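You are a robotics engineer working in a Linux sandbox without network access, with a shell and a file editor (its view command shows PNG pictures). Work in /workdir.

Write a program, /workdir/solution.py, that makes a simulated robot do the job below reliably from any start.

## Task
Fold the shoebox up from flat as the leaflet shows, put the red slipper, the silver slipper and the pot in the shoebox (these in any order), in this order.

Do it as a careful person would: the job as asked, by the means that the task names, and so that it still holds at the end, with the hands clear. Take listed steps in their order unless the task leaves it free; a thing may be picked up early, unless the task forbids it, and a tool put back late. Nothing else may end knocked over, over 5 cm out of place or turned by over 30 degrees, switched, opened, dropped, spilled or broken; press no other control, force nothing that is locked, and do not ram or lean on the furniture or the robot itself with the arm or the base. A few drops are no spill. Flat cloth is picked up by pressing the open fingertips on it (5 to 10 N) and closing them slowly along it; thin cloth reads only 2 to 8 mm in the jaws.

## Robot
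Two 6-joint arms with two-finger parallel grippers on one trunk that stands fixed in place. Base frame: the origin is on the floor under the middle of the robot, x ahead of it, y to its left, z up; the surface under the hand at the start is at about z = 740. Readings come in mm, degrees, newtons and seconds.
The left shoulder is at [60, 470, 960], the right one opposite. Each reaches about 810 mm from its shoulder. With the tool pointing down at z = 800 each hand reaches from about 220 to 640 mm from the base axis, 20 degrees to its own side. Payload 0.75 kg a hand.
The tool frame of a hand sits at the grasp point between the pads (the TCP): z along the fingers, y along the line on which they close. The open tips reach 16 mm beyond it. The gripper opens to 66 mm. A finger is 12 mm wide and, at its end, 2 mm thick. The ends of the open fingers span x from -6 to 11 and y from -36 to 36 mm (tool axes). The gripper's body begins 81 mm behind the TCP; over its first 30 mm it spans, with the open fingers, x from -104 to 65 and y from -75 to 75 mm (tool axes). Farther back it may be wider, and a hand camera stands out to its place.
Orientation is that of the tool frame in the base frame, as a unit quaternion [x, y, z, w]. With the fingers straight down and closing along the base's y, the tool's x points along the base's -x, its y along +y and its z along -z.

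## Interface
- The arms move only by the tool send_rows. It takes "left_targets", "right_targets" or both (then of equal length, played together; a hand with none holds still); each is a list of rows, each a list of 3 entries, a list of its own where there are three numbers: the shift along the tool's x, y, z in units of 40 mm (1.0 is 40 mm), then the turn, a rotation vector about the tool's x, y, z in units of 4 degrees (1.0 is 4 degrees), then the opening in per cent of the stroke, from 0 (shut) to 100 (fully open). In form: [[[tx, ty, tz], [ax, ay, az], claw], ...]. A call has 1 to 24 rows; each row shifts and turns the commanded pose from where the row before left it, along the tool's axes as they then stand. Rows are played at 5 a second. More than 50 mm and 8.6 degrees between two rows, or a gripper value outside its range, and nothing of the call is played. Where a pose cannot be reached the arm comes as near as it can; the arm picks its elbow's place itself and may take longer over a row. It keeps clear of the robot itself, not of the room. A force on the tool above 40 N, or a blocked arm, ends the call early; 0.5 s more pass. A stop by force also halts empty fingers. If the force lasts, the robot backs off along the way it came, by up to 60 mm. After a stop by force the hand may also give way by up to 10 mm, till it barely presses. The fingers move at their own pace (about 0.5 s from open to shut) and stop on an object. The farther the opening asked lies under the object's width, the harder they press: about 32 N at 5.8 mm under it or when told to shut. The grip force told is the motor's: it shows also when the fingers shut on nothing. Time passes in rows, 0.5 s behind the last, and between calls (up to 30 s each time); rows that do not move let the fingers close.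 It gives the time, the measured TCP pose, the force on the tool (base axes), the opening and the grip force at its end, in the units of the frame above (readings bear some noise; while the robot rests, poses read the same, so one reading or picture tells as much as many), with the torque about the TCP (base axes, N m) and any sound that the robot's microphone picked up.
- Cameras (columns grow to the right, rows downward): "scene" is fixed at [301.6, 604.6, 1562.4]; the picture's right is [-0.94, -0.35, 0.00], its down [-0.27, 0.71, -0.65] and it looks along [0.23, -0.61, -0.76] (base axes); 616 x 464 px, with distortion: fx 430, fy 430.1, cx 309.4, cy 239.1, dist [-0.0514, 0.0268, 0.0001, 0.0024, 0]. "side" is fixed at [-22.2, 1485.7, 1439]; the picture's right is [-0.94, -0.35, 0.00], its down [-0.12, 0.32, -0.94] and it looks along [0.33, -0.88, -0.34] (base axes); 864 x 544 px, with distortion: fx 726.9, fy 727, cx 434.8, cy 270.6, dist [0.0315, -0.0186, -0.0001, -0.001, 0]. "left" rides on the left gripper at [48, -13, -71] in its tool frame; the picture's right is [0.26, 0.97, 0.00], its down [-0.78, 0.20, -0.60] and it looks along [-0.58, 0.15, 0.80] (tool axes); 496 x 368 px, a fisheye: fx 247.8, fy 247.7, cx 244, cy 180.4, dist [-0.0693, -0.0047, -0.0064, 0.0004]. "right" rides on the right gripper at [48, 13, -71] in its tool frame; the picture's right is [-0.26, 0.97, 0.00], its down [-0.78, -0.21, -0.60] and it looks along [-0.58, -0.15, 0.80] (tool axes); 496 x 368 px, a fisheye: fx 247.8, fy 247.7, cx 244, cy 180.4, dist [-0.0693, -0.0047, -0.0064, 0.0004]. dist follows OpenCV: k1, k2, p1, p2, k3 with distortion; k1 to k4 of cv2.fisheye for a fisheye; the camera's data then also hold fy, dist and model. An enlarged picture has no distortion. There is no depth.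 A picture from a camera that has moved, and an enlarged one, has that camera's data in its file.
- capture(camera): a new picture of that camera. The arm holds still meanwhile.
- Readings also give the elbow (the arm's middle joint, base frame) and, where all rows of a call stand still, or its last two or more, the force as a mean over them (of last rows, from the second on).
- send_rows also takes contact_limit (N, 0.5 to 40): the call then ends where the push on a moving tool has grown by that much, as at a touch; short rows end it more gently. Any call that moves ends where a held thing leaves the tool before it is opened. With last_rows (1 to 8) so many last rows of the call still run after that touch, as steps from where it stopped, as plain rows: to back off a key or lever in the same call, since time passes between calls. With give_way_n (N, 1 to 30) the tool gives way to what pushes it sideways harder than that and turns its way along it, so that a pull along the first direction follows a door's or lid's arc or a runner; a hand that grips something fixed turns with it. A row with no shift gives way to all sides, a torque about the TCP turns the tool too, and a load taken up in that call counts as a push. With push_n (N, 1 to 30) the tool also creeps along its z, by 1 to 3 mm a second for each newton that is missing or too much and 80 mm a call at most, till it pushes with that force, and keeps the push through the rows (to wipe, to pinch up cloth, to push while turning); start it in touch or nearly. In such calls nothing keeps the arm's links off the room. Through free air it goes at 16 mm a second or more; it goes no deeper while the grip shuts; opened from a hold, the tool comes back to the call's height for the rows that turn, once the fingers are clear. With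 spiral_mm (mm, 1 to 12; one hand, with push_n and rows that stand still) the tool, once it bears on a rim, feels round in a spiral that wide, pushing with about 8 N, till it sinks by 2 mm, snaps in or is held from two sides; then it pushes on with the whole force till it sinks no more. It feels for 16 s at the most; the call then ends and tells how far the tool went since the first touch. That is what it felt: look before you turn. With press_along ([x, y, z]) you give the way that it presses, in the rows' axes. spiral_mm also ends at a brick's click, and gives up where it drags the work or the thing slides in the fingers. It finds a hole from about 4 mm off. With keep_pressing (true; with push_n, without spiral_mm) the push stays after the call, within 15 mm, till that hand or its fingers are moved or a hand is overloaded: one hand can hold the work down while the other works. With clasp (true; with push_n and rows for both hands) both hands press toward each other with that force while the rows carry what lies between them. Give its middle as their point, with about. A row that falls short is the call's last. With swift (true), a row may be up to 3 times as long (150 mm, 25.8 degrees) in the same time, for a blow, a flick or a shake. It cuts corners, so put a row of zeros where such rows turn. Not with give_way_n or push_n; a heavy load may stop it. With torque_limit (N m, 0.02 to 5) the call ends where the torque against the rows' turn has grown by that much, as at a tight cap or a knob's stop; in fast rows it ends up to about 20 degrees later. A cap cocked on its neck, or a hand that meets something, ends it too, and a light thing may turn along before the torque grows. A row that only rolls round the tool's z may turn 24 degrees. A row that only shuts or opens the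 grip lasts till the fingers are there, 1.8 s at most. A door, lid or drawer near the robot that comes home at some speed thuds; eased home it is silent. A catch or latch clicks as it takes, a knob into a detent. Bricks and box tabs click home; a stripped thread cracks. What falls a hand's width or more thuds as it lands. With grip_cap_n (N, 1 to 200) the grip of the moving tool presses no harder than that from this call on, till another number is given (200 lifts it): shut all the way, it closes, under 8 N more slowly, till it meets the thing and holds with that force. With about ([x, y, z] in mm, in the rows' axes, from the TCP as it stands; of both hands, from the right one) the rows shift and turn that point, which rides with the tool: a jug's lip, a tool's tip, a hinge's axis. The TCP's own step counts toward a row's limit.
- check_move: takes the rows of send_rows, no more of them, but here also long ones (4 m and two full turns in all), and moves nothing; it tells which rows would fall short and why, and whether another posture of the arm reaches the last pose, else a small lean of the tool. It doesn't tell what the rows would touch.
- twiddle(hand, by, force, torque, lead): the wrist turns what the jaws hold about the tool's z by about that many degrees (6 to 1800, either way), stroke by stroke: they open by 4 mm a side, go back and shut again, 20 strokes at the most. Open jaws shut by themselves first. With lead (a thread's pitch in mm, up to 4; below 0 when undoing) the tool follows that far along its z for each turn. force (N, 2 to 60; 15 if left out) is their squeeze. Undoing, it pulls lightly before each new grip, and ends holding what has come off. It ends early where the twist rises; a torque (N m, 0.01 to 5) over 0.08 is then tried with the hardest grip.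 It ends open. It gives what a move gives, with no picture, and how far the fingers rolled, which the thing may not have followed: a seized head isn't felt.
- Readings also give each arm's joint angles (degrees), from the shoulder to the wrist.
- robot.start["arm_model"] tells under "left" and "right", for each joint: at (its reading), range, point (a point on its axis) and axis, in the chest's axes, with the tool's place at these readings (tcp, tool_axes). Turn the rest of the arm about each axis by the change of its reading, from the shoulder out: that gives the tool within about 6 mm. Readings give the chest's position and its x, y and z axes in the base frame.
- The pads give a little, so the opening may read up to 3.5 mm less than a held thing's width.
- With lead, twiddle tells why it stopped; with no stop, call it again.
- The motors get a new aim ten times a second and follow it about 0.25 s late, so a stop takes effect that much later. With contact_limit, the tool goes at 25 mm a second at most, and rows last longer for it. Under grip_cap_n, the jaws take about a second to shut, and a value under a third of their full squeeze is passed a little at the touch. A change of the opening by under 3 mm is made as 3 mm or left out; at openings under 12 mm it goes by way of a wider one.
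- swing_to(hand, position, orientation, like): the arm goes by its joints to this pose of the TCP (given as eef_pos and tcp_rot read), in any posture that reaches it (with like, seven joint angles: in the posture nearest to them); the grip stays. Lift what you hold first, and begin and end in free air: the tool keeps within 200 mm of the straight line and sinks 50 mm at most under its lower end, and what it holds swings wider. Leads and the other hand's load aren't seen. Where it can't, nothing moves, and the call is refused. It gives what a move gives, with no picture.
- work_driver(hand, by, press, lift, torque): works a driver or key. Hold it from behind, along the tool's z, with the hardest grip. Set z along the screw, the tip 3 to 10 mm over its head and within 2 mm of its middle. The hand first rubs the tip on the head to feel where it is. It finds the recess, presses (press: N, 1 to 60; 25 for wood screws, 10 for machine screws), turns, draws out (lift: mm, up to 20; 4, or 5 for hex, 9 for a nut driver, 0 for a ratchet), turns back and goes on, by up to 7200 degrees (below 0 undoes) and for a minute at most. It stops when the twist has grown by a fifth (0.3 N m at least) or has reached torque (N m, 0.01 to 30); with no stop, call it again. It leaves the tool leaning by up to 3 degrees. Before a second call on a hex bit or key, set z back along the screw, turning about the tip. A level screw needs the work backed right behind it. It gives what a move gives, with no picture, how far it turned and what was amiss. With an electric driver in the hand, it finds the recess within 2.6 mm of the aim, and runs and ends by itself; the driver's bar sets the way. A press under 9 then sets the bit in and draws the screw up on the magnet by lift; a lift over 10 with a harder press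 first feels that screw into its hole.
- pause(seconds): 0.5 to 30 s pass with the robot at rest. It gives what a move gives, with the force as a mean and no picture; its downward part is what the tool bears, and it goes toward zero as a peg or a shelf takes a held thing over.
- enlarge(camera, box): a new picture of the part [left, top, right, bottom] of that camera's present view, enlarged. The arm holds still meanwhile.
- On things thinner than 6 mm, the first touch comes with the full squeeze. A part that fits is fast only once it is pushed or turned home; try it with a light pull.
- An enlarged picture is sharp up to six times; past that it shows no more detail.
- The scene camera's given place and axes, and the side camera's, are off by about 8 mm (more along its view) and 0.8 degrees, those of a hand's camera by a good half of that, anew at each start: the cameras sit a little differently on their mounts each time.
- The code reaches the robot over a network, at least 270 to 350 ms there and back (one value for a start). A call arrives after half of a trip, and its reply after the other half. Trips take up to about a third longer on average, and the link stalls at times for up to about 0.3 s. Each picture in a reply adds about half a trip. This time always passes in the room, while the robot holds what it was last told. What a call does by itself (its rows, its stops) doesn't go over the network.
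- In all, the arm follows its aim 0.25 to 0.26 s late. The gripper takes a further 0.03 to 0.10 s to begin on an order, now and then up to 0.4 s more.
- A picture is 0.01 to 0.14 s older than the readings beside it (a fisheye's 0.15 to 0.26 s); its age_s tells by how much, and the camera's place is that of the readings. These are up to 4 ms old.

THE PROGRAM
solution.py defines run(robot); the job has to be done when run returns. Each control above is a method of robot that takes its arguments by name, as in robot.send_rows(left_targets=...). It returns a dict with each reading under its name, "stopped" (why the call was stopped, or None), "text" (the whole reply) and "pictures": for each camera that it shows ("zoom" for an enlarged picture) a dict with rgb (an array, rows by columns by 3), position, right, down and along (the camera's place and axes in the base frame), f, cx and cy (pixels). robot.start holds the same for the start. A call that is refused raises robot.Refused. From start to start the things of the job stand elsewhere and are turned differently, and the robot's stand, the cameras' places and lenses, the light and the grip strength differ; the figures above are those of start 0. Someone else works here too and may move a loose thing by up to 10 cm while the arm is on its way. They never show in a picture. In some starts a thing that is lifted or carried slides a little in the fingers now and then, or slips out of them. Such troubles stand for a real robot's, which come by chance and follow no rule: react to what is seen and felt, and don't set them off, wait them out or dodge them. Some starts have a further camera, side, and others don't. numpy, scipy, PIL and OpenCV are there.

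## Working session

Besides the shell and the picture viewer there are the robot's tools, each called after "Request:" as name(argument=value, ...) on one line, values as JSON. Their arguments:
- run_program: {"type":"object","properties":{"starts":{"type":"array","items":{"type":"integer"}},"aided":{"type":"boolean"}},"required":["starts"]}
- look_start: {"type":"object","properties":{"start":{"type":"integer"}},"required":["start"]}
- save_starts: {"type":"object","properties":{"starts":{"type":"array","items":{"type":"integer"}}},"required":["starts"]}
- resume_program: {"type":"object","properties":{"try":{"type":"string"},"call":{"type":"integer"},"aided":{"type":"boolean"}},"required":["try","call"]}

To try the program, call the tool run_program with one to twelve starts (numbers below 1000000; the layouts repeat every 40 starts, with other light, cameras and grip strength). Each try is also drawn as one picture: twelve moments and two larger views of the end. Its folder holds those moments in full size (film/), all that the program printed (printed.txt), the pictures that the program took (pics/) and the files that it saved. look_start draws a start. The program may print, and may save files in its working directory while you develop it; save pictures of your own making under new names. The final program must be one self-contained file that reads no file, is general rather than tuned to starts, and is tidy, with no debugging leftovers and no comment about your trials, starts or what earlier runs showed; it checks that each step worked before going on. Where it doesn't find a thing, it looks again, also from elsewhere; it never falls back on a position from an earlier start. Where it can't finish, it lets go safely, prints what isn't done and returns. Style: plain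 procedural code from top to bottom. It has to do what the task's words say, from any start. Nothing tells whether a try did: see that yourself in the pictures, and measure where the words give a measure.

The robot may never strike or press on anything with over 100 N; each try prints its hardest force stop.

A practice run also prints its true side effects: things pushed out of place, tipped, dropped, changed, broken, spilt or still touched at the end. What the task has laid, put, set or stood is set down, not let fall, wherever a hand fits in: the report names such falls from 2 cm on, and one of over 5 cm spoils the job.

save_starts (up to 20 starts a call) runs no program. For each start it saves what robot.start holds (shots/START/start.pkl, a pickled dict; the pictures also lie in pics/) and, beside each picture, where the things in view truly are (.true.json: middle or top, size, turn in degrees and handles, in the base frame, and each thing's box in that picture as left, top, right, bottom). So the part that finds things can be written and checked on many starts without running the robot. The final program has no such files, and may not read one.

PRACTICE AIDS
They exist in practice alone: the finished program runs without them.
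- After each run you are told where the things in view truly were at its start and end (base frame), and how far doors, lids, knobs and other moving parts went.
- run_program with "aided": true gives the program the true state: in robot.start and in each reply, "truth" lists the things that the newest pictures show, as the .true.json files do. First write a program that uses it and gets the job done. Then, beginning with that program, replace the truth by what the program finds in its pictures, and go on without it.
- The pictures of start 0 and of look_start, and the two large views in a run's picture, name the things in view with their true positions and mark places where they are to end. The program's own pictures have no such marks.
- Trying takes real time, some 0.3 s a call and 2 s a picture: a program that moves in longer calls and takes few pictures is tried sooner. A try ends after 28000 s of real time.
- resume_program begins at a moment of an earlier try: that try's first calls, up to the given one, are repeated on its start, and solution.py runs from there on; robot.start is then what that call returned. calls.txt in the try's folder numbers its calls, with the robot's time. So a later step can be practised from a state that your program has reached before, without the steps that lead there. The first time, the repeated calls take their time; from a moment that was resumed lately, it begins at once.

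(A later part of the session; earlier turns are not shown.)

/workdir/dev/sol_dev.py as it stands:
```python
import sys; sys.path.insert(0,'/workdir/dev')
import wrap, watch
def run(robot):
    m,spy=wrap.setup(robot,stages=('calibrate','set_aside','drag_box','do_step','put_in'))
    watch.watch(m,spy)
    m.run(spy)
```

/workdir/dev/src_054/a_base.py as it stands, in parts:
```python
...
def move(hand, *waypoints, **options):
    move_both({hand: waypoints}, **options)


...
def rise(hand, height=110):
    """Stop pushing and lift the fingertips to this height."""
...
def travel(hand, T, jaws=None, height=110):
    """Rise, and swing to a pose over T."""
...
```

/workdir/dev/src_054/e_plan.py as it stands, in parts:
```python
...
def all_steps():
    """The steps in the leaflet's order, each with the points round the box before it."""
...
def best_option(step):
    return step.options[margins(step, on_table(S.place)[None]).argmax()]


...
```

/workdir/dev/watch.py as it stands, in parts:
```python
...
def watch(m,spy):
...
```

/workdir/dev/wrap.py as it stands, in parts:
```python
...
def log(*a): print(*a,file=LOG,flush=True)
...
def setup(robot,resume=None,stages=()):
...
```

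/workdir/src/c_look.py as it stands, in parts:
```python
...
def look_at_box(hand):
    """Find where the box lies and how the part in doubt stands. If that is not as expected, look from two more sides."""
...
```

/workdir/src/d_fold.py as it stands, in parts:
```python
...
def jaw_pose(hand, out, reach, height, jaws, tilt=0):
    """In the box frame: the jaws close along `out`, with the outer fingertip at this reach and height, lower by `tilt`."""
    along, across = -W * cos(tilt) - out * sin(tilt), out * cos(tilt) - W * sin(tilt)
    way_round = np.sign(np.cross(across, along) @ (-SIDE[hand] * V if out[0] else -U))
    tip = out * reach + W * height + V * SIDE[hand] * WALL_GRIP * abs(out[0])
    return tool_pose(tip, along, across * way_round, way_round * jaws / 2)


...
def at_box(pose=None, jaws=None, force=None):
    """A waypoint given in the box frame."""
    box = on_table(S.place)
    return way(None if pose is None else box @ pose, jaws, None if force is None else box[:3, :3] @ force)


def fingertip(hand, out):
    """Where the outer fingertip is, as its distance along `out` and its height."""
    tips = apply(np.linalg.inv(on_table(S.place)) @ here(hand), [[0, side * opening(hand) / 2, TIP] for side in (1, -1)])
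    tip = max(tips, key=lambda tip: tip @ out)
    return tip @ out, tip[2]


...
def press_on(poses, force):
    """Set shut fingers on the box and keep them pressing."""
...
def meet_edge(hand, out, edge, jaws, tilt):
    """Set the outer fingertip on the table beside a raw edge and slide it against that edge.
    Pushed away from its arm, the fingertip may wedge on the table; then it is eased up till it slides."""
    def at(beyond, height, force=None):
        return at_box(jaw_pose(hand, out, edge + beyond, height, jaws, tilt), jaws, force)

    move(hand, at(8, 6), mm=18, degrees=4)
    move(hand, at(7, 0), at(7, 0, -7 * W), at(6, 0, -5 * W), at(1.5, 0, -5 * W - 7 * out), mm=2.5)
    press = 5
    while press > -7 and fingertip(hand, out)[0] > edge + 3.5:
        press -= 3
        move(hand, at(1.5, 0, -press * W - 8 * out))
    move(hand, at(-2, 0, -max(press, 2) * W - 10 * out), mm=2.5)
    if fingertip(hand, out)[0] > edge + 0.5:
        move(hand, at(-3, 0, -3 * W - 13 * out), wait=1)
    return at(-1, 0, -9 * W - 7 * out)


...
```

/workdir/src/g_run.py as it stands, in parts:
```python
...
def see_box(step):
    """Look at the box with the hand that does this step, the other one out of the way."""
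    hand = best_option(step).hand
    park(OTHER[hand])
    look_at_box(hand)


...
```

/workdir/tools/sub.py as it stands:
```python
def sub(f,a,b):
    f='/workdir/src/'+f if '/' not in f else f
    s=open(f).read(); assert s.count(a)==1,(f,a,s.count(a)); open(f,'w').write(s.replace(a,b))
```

```bash
cd /workdir && ls runs/071_start2017/state_* | head -30; cat > solution.py <<'EOF'
import sys; sys.path.insert(0,'/workdir/dev')
import wrap, watch
import numpy as np
def run(robot):
    m,spy=wrap.setup(robot,resume=('071_start2017',129),stages=())
    watch.watch(m,spy)
    S=m.S; W=m.W
    S.reply=robot.start
    steps=m.all_steps(); step=steps[1]
    wrap.log(step.name)
    m.see_box(step)
    w=m.best_option(step); hand=w.hand; holder=m.OTHER[hand]
    m.press_on({holder:w.pin},m.PIN_FORCE)
    m.look_at_box(hand)
    out=m.U*step.across; edge=m.HALF_WIDTH+m.WALL*m.cos(1)
    def trial(name,seq,jaws,tilt):
        def at(beyond,height,force=None): return m.at_box(m.jaw_pose(hand,out,edge+beyond,height,jaws,tilt),jaws,force)
        wrap.log('== variant',name,jaws,tilt)
        try:
            m.move(hand,at(8,6,m.NO_FORCE),mm=18,degrees=4)
            m.move(hand,at(7,0),at(7,0,-7*W),*[at(b,0,-p*W-f*out) for b,p,f in seq],mm=2.5)
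            wrap.log('   tip',np.array(m.fingertip(hand,out))-[edge,0])
            m.move(hand,m.way(force=m.NO_FORCE),at(8,6))
        except m.Halted as h:
            wrap.log('halted',h)
    m.travel(hand,m.at_box(m.jaw_pose(hand,out,edge+8,0,66,8))[0],66)
    for rep in range(2):
        trial('A',[(6,5,0),(1.5,5,7)],66,8)
        trial('B',[(7,5,7),(1.5,5,7)],66,8)
        trial('C',[(7,4,8),(1.5,4,8)],66,8)
        trial('D',[(7,3,0),(7,3,7),(1.5,3,7)],66,8)
        trial('E',[(7,5,10),(1.5,5,10)],66,8)
        trial('F',[(7,2,0),(7,2,5),(1.5,2,5)],66,8)
    m.rise(hand); m.rise(holder)
EOF
```

```text
runs/071_start2017/state_0002.pkl
runs/071_start2017/state_0043.pkl
runs/071_start2017/state_0051.pkl
runs/071_start2017/state_0054.pkl
runs/071_start2017/state_0067.pkl
runs/071_start2017/state_0080.pkl
runs/071_start2017/state_0088.pkl
runs/071_start2017/state_0118.pkl
runs/071_start2017/state_0129.pkl
runs/071_start2017/state_0156.pkl
runs/071_start2017/state_0158.pkl
runs/071_start2017/state_0162.pkl
runs/071_start2017/state_0165.pkl
runs/071_start2017/state_0167.pkl
runs/071_start2017/state_0223.pkl
runs/071_start2017/state_0233.pkl
runs/071_start2017/state_0253.pkl
runs/071_start2017/state_0265.pkl
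runs/071_start2017/state_0275.pkl
runs/071_start2017/state_0294.pkl
runs/071_start2017/state_0306.pkl
runs/071_start2017/state_0340.pkl
runs/071_start2017/state_0378.pkl
runs/071_start2017/state_0381.pkl
runs/071_start2017/state_0396.pkl
runs/071_start2017/state_0398.pkl
runs/071_start2017/state_0415.pkl
runs/071_start2017/state_0432.pkl
runs/071_start2017/state_0435.pkl
runs/071_start2017/state_0451.pkl
```

Request:
resume_program(try="071_start2017", call=129, aided=true)

```text
start 2017: the program ran to its end; ended at 357 s after 47 calls; force stops 2, the hardest at 40 N; side effects: none; picture: runs/072_start2017/film.png
truly, at the start (base frame, mm): shoebox middle [280.0, 46.0, 741.0], turned 85.0 degrees; red slipper middle [348.0, 356.0, 758.0], turned -121.0 degrees; shoebox inside top [276.0, 47.0, 742.0], turned 85.0 degrees; silver slipper middle [296.0, -268.0, 758.0], turned -4.0 degrees; pot middle [426.0, -240.0, 759.0], turned -64.0 degrees; shoebox right outer wall middle [292.0, 180.0, 741.0], turned to 0.0 degrees (shut 90.0, open 0.0); shoebox right front ear middle [395.0, 175.0, 741.0], turned to 0.0 degrees (shut 90.0, open 0.0); shoebox right wall top middle [295.0, 211.0, 741.0], turned to 0.0 degrees (shut 90.0, open 0.0); shoebox front wall middle [385.0, 37.0, 741.0], turned to 0.0 degrees (shut 90.0, open 0.0); shoebox right inner wall middle [298.0, 241.0, 741.0], turned to 0.0 degrees (shut 90.0, open 0.0); shoebox right back ear middle [190.0, 193.0, 741.0], turned to 0.0 degrees (shut 90.0, open 0.0); shoebox back wall middle [176.0, 56.0, 741.0], turned to -0.0 degrees (shut 90.0, open 0.0); shoebox left inner wall middle [263.0, -149.0, 741.0], turned to 0.0 degrees (shut 90.0, open 0.0); shoebox left wall top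 middle [266.0, -118.0, 741.0], turned to 0.0 degrees (shut 90.0, open 0.0); shoebox leaflet middle [607.0, 87.0, 873.0], turned -92.0 degrees; shoebox left front ear middle [371.0, -100.0, 741.0], turned to 0.0 degrees (shut 90.0, open 0.0)
truly, at the end (base frame, mm): shoebox middle [361.0, -97.0, 741.0], turned 109.0 degrees; red slipper middle [348.0, 356.0, 758.0], turned -121.0 degrees; shoebox inside top [357.0, -98.0, 742.0], turned 109.0 degrees; silver slipper middle [294.0, -432.0, 758.0], turned -4.0 degrees; pot middle [468.0, -370.0, 759.0], turned -64.0 degrees; shoebox front wall middle [433.0, -73.0, 770.0], turned to 89.6 degrees (shut 90.0, open 0.0); shoebox back wall middle [262.0, -130.0, 741.0], turned to 0.1 degrees (shut 90.0, open 0.0); shoebox left back ear middle [307.0, -261.0, 741.0], turned to 0.0 degrees (shut 90.0, open 0.0); shoebox right front ear middle [411.0, 58.0, 768.0], turned to -37.3 degrees (shut 90.0, open 0.0); shoebox right outer wall middle [318.0, 30.0, 741.0], turned to 0.0 degrees (shut 90.0, open 0.0); shoebox left outer wall middle [404.0, -225.0, 741.0], turned to 0.0 degrees (shut 90.0, open 0.0); shoebox right wall top middle [308.0, 60.0, 741.0], turned to 0.7 degrees (shut 90.0, open 0.0); shoebox left front ear middle [494.0, -190.0, 768.0], turned to -37.3 degrees (shut 90.0, open 0.0); shoebox left wall top middle [414.0, -254.0, 741.0], turned to 0.8 degrees (shut 90.0, open 0.0); shoebox right inner wall middle [298.0, 88.0, 741.0], turned to -0.0 degrees (shut 90.0, open 0.0); shoebox left inner wall middle [423.0, -283.0, 742.0], turned to -0.0 degrees (shut 90.0, open 0.0)
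truly, parts that move: shoebox right outer wall turns from 90 (shut) to 0 (open) degrees: 0 at the start, -0.1 to 0.1 on the way, 0 at the end; shoebox right front ear turns from 90 (shut) to 0 (open) degrees: 0 at the start, -73.5 to 0 on the way, -37.3 at the end; shoebox right wall top turns from 90 (shut) to 0 (open) degrees: 0 at the start, 0 to 0.8 on the way, 0.7 at the end; shoebox front wall turns from 90 (shut) to 0 (open) degrees: 0 at the start, 0 to 162.7 on the way, 89.6 at the end; shoebox right inner wall turns from 90 (shut) to 0 (open) degrees: 0 at the start, 0 to 0 on the way, -0 at the end; shoebox right back ear turns from 90 (shut) to 0 (open) degrees: 0 at the start, 0 to 0 on the way, 0 at the end; shoebox back wall turns from 90 (shut) to 0 (open) degrees: -0 at the start, -0 to 0.1 on the way, 0.1 at the end; shoebox left inner wall turns from 90 (shut) to 0 (open) degrees: 0 at the start, 0 to 0 on the way, -0 at the end
```

```bash
cd /workdir && cut -c1-160 runs/072_start2017/log.txt
```

```text
the front wall
#130 278s see_box:1556 swin [361_-97_-161.4] FW=90 LFE=-37 RFE=-37 LWT=1 RWT=1  
#131 280s picture_of_box:921  R[ 2 -1  2] F[ 5  2 -3] o65.8/0   
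#132 281s picture_of_box:921 swin   
#133 281s picture_of_box:922 capt   
  box 1v None q=0.95 at [358.6 -96.4  18.9] err [ 161.4 -287.8    0.2] FW=0(90) BW=88(0) RFE=0(-37) RBE=-39(0)
#134 285s press_on:1100 swin   
#135 287s press_on:1102  L[-1 -1  2] F[ 2 -3  3] o2.3/0   
#136 289s press_on:1103  L[-2  0 -2] F[ 2 -2 13] o2.3/0   
#137 289s picture_of_box:922 capt   
  box 1v None q=0.95 at [358.9 -96.1  18.8] err [ 161.7 -287.5    0.2] FW=0(90) BW=88(0) RFE=0(-37) RBE=-39(0)
#138 292s  swin   
== variant A 66 8
#139 294s   R[-0  1  0] F[1 2 4] o65.8/0   
#140 297s   R[-6 -2  1] F[-20 -15  21] o66.1/1 [361_-97_-161.7]  
   tip [8.6 1.4]
#141 298s   R[-0 -1 -1] F[ 5  6 -5] o65.8/0   
== variant B 66 8
#142 299s   R[-1 -1 -1] F[ 3  6 -5] o65.8/0   
#143 302s   R[-6 -2  1] F[-22 -17  26] o66.1/1 [361_-97_-161.6]  
   tip [7.8 1.4]
#144 303s   R[-0  1  1] F[ 5  6 -5] o65.8/0   
== variant C 66 8
#145 304s   R[-0  1  1] F[ 4  5 -5] o65.8/0   
#146 306s   R[-3  0  1] F[-16 -11  15] o66.1/1   
   tip [4.2 1.5]
#147 308s   R[0 0 0] F[ 4  5 -6] o65.8/0   
== variant D 66 8
#148 309s   R[ 0 -0  1] F[ 4  5 -5] o65.8/0   
#149 311s   R[-5 -1  1] F[-19 -14  20] o66.1/2   
   tip [6.9 1.5]
#150 313s   R[ 0  0 -1] F[ 5  5 -5] o65.8/0   
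== variant E 66 8
#151 314s   R[-1 -0  0] F[ 4  6 -4] o65.8/0   
#152 316s   R[-6 -1  1] F[1 3 5] o66.1/0 [360_-97_-161.6] STOP stopped in row 8 (right hand): the force on the tool passed its limit at 40 N (the readings are f
halted stopped in row 8 (right hand): the force on the tool passed its limit at 40 N (the readings are from after the stop); the commanded pose is now the measu
== variant F 66 8
#153 318s   L[-2  1 -2] F[-5  6 18] o2.3/0 [361_-97_-161.7]  
#154 319s   R[-1 -1 -2] F[ 4  5 -5] o65.8/0 [361_-97_-161.6]  
#155 321s   R[-7 -4  1] F[-21 -17  25] o66.1/1   
   tip [9.1 1.3]
#156 323s   R[-1 -3 -3] F[ 4  6 -4] o65.8/0   
== variant A 66 8
#157 324s   R[-2 -3 -2] F[ 4  5 -5] o65.8/0   
#158 326s   R[-7 -4  1] F[-19 -14  25] o66.1/1   
   tip [9.1 1.5]
#159 327s   R[-2 -2 -2] F[ 5  7 -6] o65.8/0   
== variant B 66 8
#160 328s   R[-2 -2 -1] F[ 4  5 -5] o65.8/0   
#161 331s   R[-7 -2  1] F[-24 -15  27] o66.1/1 [360_-97_-161.6]  
   tip [9.  1.4]
#162 332s   R[-1 -2 -3] F[ 5  5 -4] o65.8/0   
== variant C 66 8
#163 333s   R[-1 -2 -2] F[ 5  6 -4] o65.8/0   
#164 336s   R[-6 -3  1] F[-21 -16  26] o66.1/1   
   tip [8.4 1.3]
#165 337s   R[-1 -1 -2] F[ 4  6 -5] o65.8/0   
== variant D 66 8
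#166 338s   R[-1 -1 -1] F[ 4  6 -5] o65.8/0   
#167 341s   R[-7 -3  1] F[-22 -17  26] o66.1/1   
   tip [9.9 1.5]
#168 342s   R[-2 -3 -2] F[ 4  6 -4] o65.8/0   
== variant E 66 8
#169 343s   R[-2 -3 -2] F[ 4  7 -5] o65.8/0   
#170 346s   R[-7 -4  1] F[-1  1  9] o66.1/0  STOP stopped in row 8 (right hand): the force on the tool passed its limit at 40 N (the readings are from 
halted stopped in row 8 (right hand): the force on the tool passed its limit at 40 N (the readings are from after the stop); the commanded pose is now the measu
== variant F 66 8
#171 347s   L[-2  0 -2] F[ 2 -2 17] o2.3/0 [361_-97_-161.7]  
#172 348s   R[-0 -1 -0] F[ 3  3 -5] o65.8/0   
#173 350s   R[-5 -1  1] F[-17 -12  21] o66.1/1   
   tip [6.5 1.2]
#174 352s   R[-1 -1 -2] F[ 4  6 -5] o65.8/0   
#175 354s   R[-1 -1 -1] F[-1 -1 -6] o65.8/0   
#176 357s   L[-1  1 -6] F[ 1  1 -5] o2.3/0 [361_-97_-161.4]  
```

```bash
cd /workdir && cat > solution.py <<'EOF'
import sys; sys.path.insert(0,'/workdir/dev')
import wrap, watch
import numpy as np
def run(robot):
    m,spy=wrap.setup(robot,resume=('071_start2017',129),stages=())
    watch.watch(m,spy)
    S=m.S; W=m.W
    S.reply=robot.start
    steps=m.all_steps(); step=steps[1]
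    wrap.log(step.name)
    m.see_box(step)
    w=m.best_option(step); hand=w.hand; holder=m.OTHER[hand]
    m.press_on({holder:w.pin},m.PIN_FORCE)
    m.look_at_box(hand)
    out=m.U*step.across; edge=m.HALF_WIDTH+m.WALL*m.cos(1)
    def trial(name,seq,jaws,tilt):
        def at(beyond,height,force=None): return m.at_box(m.jaw_pose(hand,out,edge+beyond,height,jaws,tilt),jaws,force)
        wrap.log('== variant',name,jaws,tilt)
        try:
            m.move(hand,at(8,6,m.NO_FORCE),mm=18,degrees=4)
            m.move(hand,at(7,0),at(7,0,-7*W),mm=2.5)
            b,h=np.array(m.fingertip(hand,out))-[edge,0]
            wrap.log('   tip',b,h)
            for part in seq:
                m.move(hand,*[at(b,h,-p*W-f*out) for b,p,f in part],mm=2.5)
                wrap.log('   tip',np.array(m.fingertip(hand,out))-[edge,0])
            m.move(hand,m.way(force=m.NO_FORCE),at(8,6))
        except m.Halted as h:
            wrap.log('halted',h)
    m.travel(hand,m.at_box(m.jaw_pose(hand,out,edge+8,0,66,8))[0],66)
    for rep in range(2):
        trial('A',[[(6,5,0),(1.5,5,7)]],66,8)
        trial('B',[[(7,5,7)],[(4,5,7)],[(1.5,5,7)]],66,8)
        trial('C',[[(7,3,7),(1.5,3,7)]],66,8)
        trial('D',[[(7,2,4)],[(4,2,4)],[(1.5,2,4)]],66,8)
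        trial('F',[[(7,0,4),(1.5,0,4)]],66,8)
    m.rise(hand); m.rise(holder)
EOF
```

```text
(no output)
```

Request:
resume_program(try="071_start2017", call=129, aided=true)

```text
start 2017: the program ran to its end; ended at 362 s after 59 calls; force stops 0; side effects: none; picture: runs/073_start2017/film.png
truly, at the start (base frame, mm): shoebox middle [280.0, 46.0, 741.0], turned 85.0 degrees; red slipper middle [348.0, 356.0, 758.0], turned -121.0 degrees; shoebox inside top [276.0, 47.0, 742.0], turned 85.0 degrees; silver slipper middle [296.0, -268.0, 758.0], turned -4.0 degrees; pot middle [426.0, -240.0, 759.0], turned -64.0 degrees; shoebox right outer wall middle [292.0, 180.0, 741.0], turned to 0.0 degrees (shut 90.0, open 0.0); shoebox right front ear middle [395.0, 175.0, 741.0], turned to 0.0 degrees (shut 90.0, open 0.0); shoebox right wall top middle [295.0, 211.0, 741.0], turned to 0.0 degrees (shut 90.0, open 0.0); shoebox front wall middle [385.0, 37.0, 741.0], turned to 0.0 degrees (shut 90.0, open 0.0); shoebox right inner wall middle [298.0, 241.0, 741.0], turned to 0.0 degrees (shut 90.0, open 0.0); shoebox right back ear middle [190.0, 193.0, 741.0], turned to 0.0 degrees (shut 90.0, open 0.0); shoebox back wall middle [176.0, 56.0, 741.0], turned to -0.0 degrees (shut 90.0, open 0.0); shoebox left inner wall middle [263.0, -149.0, 741.0], turned to 0.0 degrees (shut 90.0, open 0.0); shoebox left wall top middle [266.0, -118.0, 741.0], turned to 0.0 degrees (shut 90.0, open 0.0); shoebox leaflet middle [607.0, 87.0, 873.0], turned -92.0 degrees; shoebox left front ear middle [371.0, -100.0, 741.0], turned to 0.0 degrees (shut 90.0, open 0.0)
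truly, at the end (base frame, mm): shoebox middle [361.0, -98.0, 741.0], turned 109.0 degrees; red slipper middle [348.0, 356.0, 758.0], turned -121.0 degrees; shoebox inside top [357.0, -99.0, 742.0], turned 109.0 degrees; silver slipper middle [294.0, -432.0, 758.0], turned -4.0 degrees; pot middle [468.0, -370.0, 759.0], turned -64.0 degrees; shoebox front wall middle [434.0, -74.0, 770.0], turned to 89.6 degrees (shut 90.0, open 0.0); shoebox back wall middle [262.0, -131.0, 741.0], turned to -0.0 degrees (shut 90.0, open 0.0); shoebox left back ear middle [308.0, -261.0, 741.0], turned to 0.0 degrees (shut 90.0, open 0.0); shoebox right front ear middle [412.0, 57.0, 768.0], turned to -37.3 degrees (shut 90.0, open 0.0); shoebox right outer wall middle [318.0, 29.0, 741.0], turned to 0.0 degrees (shut 90.0, open 0.0); shoebox left outer wall middle [404.0, -225.0, 741.0], turned to 0.0 degrees (shut 90.0, open 0.0); shoebox right wall top middle [309.0, 59.0, 741.0], turned to 0.7 degrees (shut 90.0, open 0.0); shoebox left front ear middle [495.0, -191.0, 768.0], turned to -37.3 degrees (shut 90.0, open 0.0); shoebox left wall top middle [414.0, -255.0, 741.0], turned to 0.8 degrees (shut 90.0, open 0.0); shoebox right inner wall middle [299.0, 87.0, 741.0], turned to -0.0 degrees (shut 90.0, open 0.0); shoebox left inner wall middle [424.0, -284.0, 741.0], turned to -0.0 degrees (shut 90.0, open 0.0)
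truly, parts that move: shoebox right outer wall turns from 90 (shut) to 0 (open) degrees: 0 at the start, 0 to 0 on the way, 0 at the end; shoebox right front ear turns from 90 (shut) to 0 (open) degrees: 0 at the start, -37.3 to 0 on the way, -37.3 at the end; shoebox right wall top turns from 90 (shut) to 0 (open) degrees: 0 at the start, 0 to 0.8 on the way, 0.7 at the end; shoebox front wall turns from 90 (shut) to 0 (open) degrees: 0 at the start, 0 to 89.6 on the way, 89.6 at the end; shoebox right inner wall turns from 90 (shut) to 0 (open) degrees: 0 at the start, 0 to 0 on the way, -0 at the end; shoebox right back ear turns from 90 (shut) to 0 (open) degrees: 0 at the start, 0 to 0 on the way, 0 at the end; shoebox back wall turns from 90 (shut) to 0 (open) degrees: -0 at the start, -0 to 0.1 on the way, -0 at the end; shoebox left inner wall turns from 90 (shut) to 0 (open) degrees: 0 at the start, 0 to 0 on the way, -0 at the end
```

```bash
cd /workdir && cut -c1-120 runs/073_start2017/log.txt | tail -n +12
```

```text
#138 292s  swin   
== variant A 66 8
#139 294s   R[1 0 1] F[2 2 3] o65.8/0   
#140 296s   R[-1 -1  1] F[-6 -5 21] o66.1/1   
   tip 7.9850021000875415 1.3327701964497543
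#141 297s   R[-2 -2 -0] F[-15 -13  16] o66.1/1   
   tip [4.7 1.4]
#142 298s   R[ 0 -2 -1] F[ 5  5 -4] o65.8/0   
== variant B 66 8
#143 299s   R[-0 -2 -0] F[ 4  6 -6] o65.8/0   
#144 301s   R[-0 -1  1] F[-6 -7 15] o66.1/1   
   tip 7.7565387057545365 1.545792489290669
#145 302s   R[ 2 -1  0] F[-1 -1 -4] o65.8/0   
   tip [4.8 1.8]
#146 303s   R[2 0 0] F[-5 -6  4] o65.8/0   
   tip [1.4 1.4]
#147 304s   R[ 0 -1 -0] F[-10  -9  10] o66.1/1   
   tip [1.4 1.4]
#148 306s   R[ 2 -1 -0] F[ 4  6 -6] o65.8/0   
== variant C 66 8
#149 307s   R[ 1 -1  0] F[ 5  6 -5] o65.8/0   
#150 308s   R[ 1 -1  2] F[-5 -7 18] o66.1/1   
   tip 6.680028468823139 1.4537581196399891
#151 310s   R[2 2 0] F[-8 -8  4] o66.1/1   
   tip [-1.7  1.5]
#152 311s   R[ 0  1 -1] F[ 5  5 -5] o65.8/0   
== variant D 66 8
#153 312s   R[-1  0 -1] F[ 4  6 -6] o65.8/0   
#154 314s   R[-1  0  2] F[-7 -6 16] o66.1/1   
   tip 7.484068010116943 1.5156818441032556
#155 315s   R[2 2 1] F[-2 -2 -5] o65.8/0   
   tip [4.1 2.7]
#156 317s   R[ 2 -0  0] F[-6 -8  7] o66.1/0   
   tip [2.1 1.5]
#157 318s   R[-0 -1 -0] F[-10  -9  12] o66.1/1   
   tip [2.  1.4]
#158 319s   R[-0 -1 -1] F[ 5  5 -5] o65.8/0   
== variant F 66 8
#159 320s   R[-1 -1 -0] F[ 4  6 -5] o65.8/0   
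#160 322s   R[-1 -2  2] F[-10 -11  22] o66.1/0   
   tip 8.599860743839912 1.654114155150129
#161 324s   R[ 2 -0  0] F[-4 -6  4] o65.8/0   
   tip [-0.2  1.5]
#162 325s   R[ 1 -1 -1] F[ 4  5 -6] o65.8/0 [361_-97_-161.7]  
== variant A 66 8
#163 326s   R[ 1 -1 -1] F[ 4  5 -5] o65.8/0   
#164 328s   R[ 0 -0  2] F[-5 -7 17] o66.1/1   
   tip 6.870657617774555 1.3877598888347649
#165 329s   R[-1 -1  0] F[-14 -12  14] o66.1/1   
   tip [2.8 1.6]
#166 330s   R[ 1 -0 -0] F[ 4  6 -6] o65.8/0   
== variant B 66 8
#167 332s   R[ 1 -0  0] F[ 4  6 -5] o65.8/0   
#168 333s   R[-0 -2  1] F[-6 -6 21] o66.1/1   
   tip 8.196546498528363 1.4478063173714233
#169 334s   R[ 2 -1  1] F[-1 -1 -5] o65.8/0   
   tip [5.1 1.9]
#170 336s   R[ 3 -0  0] F[-8 -9 11] o66.1/1   
   tip [1.6 1.5]
#171 337s   R[ 0 -1  0] F[-11  -9  11] o66.1/1   
   tip [1.7 1.5]
#172 338s   R[ 1 -0 -1] F[ 5  5 -6] o65.8/0   
== variant C 66 8
#173 339s   R[ 0 -1 -0] F[ 4  5 -5] o65.8/0   
#174 341s   R[-0 -1  1] F[-9 -9 20] o66.1/0   
   tip 7.435696668620864 1.219074600457951
#175 342s   R[2 0 1] F[-8 -8  7] o66.1/1   
   tip [-0.2  1.6]
#176 344s   R[ 1 -1  0] F[ 4  6 -5] o65.8/0   
== variant D 66 8
#177 345s   R[-0 -1  0] F[ 4  5 -5] o65.8/0   
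#178 346s   R[-1 -1  2] F[ -8 -10  20] o66.1/1   
   tip 8.000615184783868 1.6206123592149382
#179 347s   R[2 0 1] F[-2 -2 -3] o65.8/0   
   tip [4.6 2.2]
#180 349s   R[1 1 0] F[-7 -8  8] o66.1/0   
   tip [2.7 1.8]
#181 350s   R[-1  0  0] F[-10  -8   8] o66.1/1   
   tip [2.5 1.8]
#182 351s   R[ 0 -1 -1] F[ 5  6 -6] o65.8/0   
== variant F 66 8
#183 352s   R[ 0 -2 -1] F[ 3  5 -5] o65.8/0   
#184 354s   R[-1 -3  1] F[-6 -8 22] o66.1/1   
   tip 8.9256879987052 1.1879972697065
#185 355s   R[2 0 1] F[-5 -4  2] o65.8/0   
   tip [-1.1  1.7]
#186 357s   R[ 1 -1 -0] F[ 5  5 -5] o65.8/0   
#187 359s   R[-1 -1 -3] F[ 0 -2 -6] o65.8/0   
#188 362s   L[-2 -1 -1] F[-1  2 -5] o2.3/0 [361_-98_-161.7]  
```

```bash
cd /workdir && python - <<'EOF'
import sys; sys.path.insert(0,'tools')
from sub import sub
sub('d_fold.py','''    move(hand, at(7, 0), at(7, 0, -7 * W), at(6, 0, -5 * W), at(1.5, 0, -5 * W - 7 * out), mm=2.5)
    press = 5
    while press > -7 and fingertip(hand, out)[0] > edge + 3.5:
        press -= 3
        move(hand, at(1.5, 0, -press * W - 8 * out))
    move(hand, at(-2, 0, -max(press, 2) * W - 10 * out), mm=2.5)
    if fingertip(hand, out)[0] > edge + 0.5:
        move(hand, at(-3, 0, -3 * W - 13 * out), wait=1)
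''','''    move(hand, at(7, 0), at(7, 0, -7 * W), mm=2.5)
    level, press = max(0, fingertip(hand, out)[1]), 5
    move(hand, at(6, level, -press * W), at(1.5, level, -press * W - 7 * out), mm=2.5)
    while press > -7 and fingertip(hand, out)[0] > edge + 3.5:
        press -= 3
        move(hand, at(1.5, level, -press * W - 8 * out))
    move(hand, at(-2, level, -max(press, 2) * W - 10 * out), mm=2.5)
    if fingertip(hand, out)[0] > edge + 0.5:
        move(hand, at(-3, level, -3 * W - 13 * out), wait=1)
''')
EOF
cat dev/watch.py; cp dev/sol_dev.py solution.py
```

```text
"""logs what the vision finds beside the truth (if there is any); changes nothing"""
import wrap, numpy as np
from wrap import log
def watch(m,spy):
    S=m.S; mt,lb,ft,rb,pc=m.map_table,m.look_at_box,m.find_thing,m.read_box,m.plan_carry
    def map_table(v):
        mt(v)
        if spy.place is not None: wrap.gauge(m,spy)
    def read_box(views,expected,part):
        q=rb(views,expected,part); F=spy.folds(); h=views[0].camera
        e=S.place-wrap.in_my_frame(m,spy.place) if spy.place is not None else ''
        log(f'  box {len(views)}v {part} q={q:.2f} at {S.place} err {e}',' '.join(f"{k}={S.folds[n]:.0f}"+(f"({F[k]:.0f})" if k in F and abs(F[k]-S.folds[n])>4 else '') for k,n in wrap.NAMES.items() if not n.startswith(m.OTHER[h]) and (abs(S.folds[n])>2 or abs(F.get(k,0))>2)))
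        return q
    def find(name,*a):
        t=ft(name,*a); e=''
        if name in spy.T: u=wrap.true_thing(m,spy,name); e=f'err {t.centre-u.centre} {(t.turn-u.turn+90)%180-90:.0f}'
        log(f'  found {name} {t.centre} {t.turn:.0f} s={t.score:.2f} inbox {m.in_box_frame(t.centre)} {e}'); return t
    def plan(*a):
        p=pc(*a); log('  plan',*p); return p
    m.map_table,m.find_thing,m.read_box,m.plan_carry=map_table,find,read_box,plan
```

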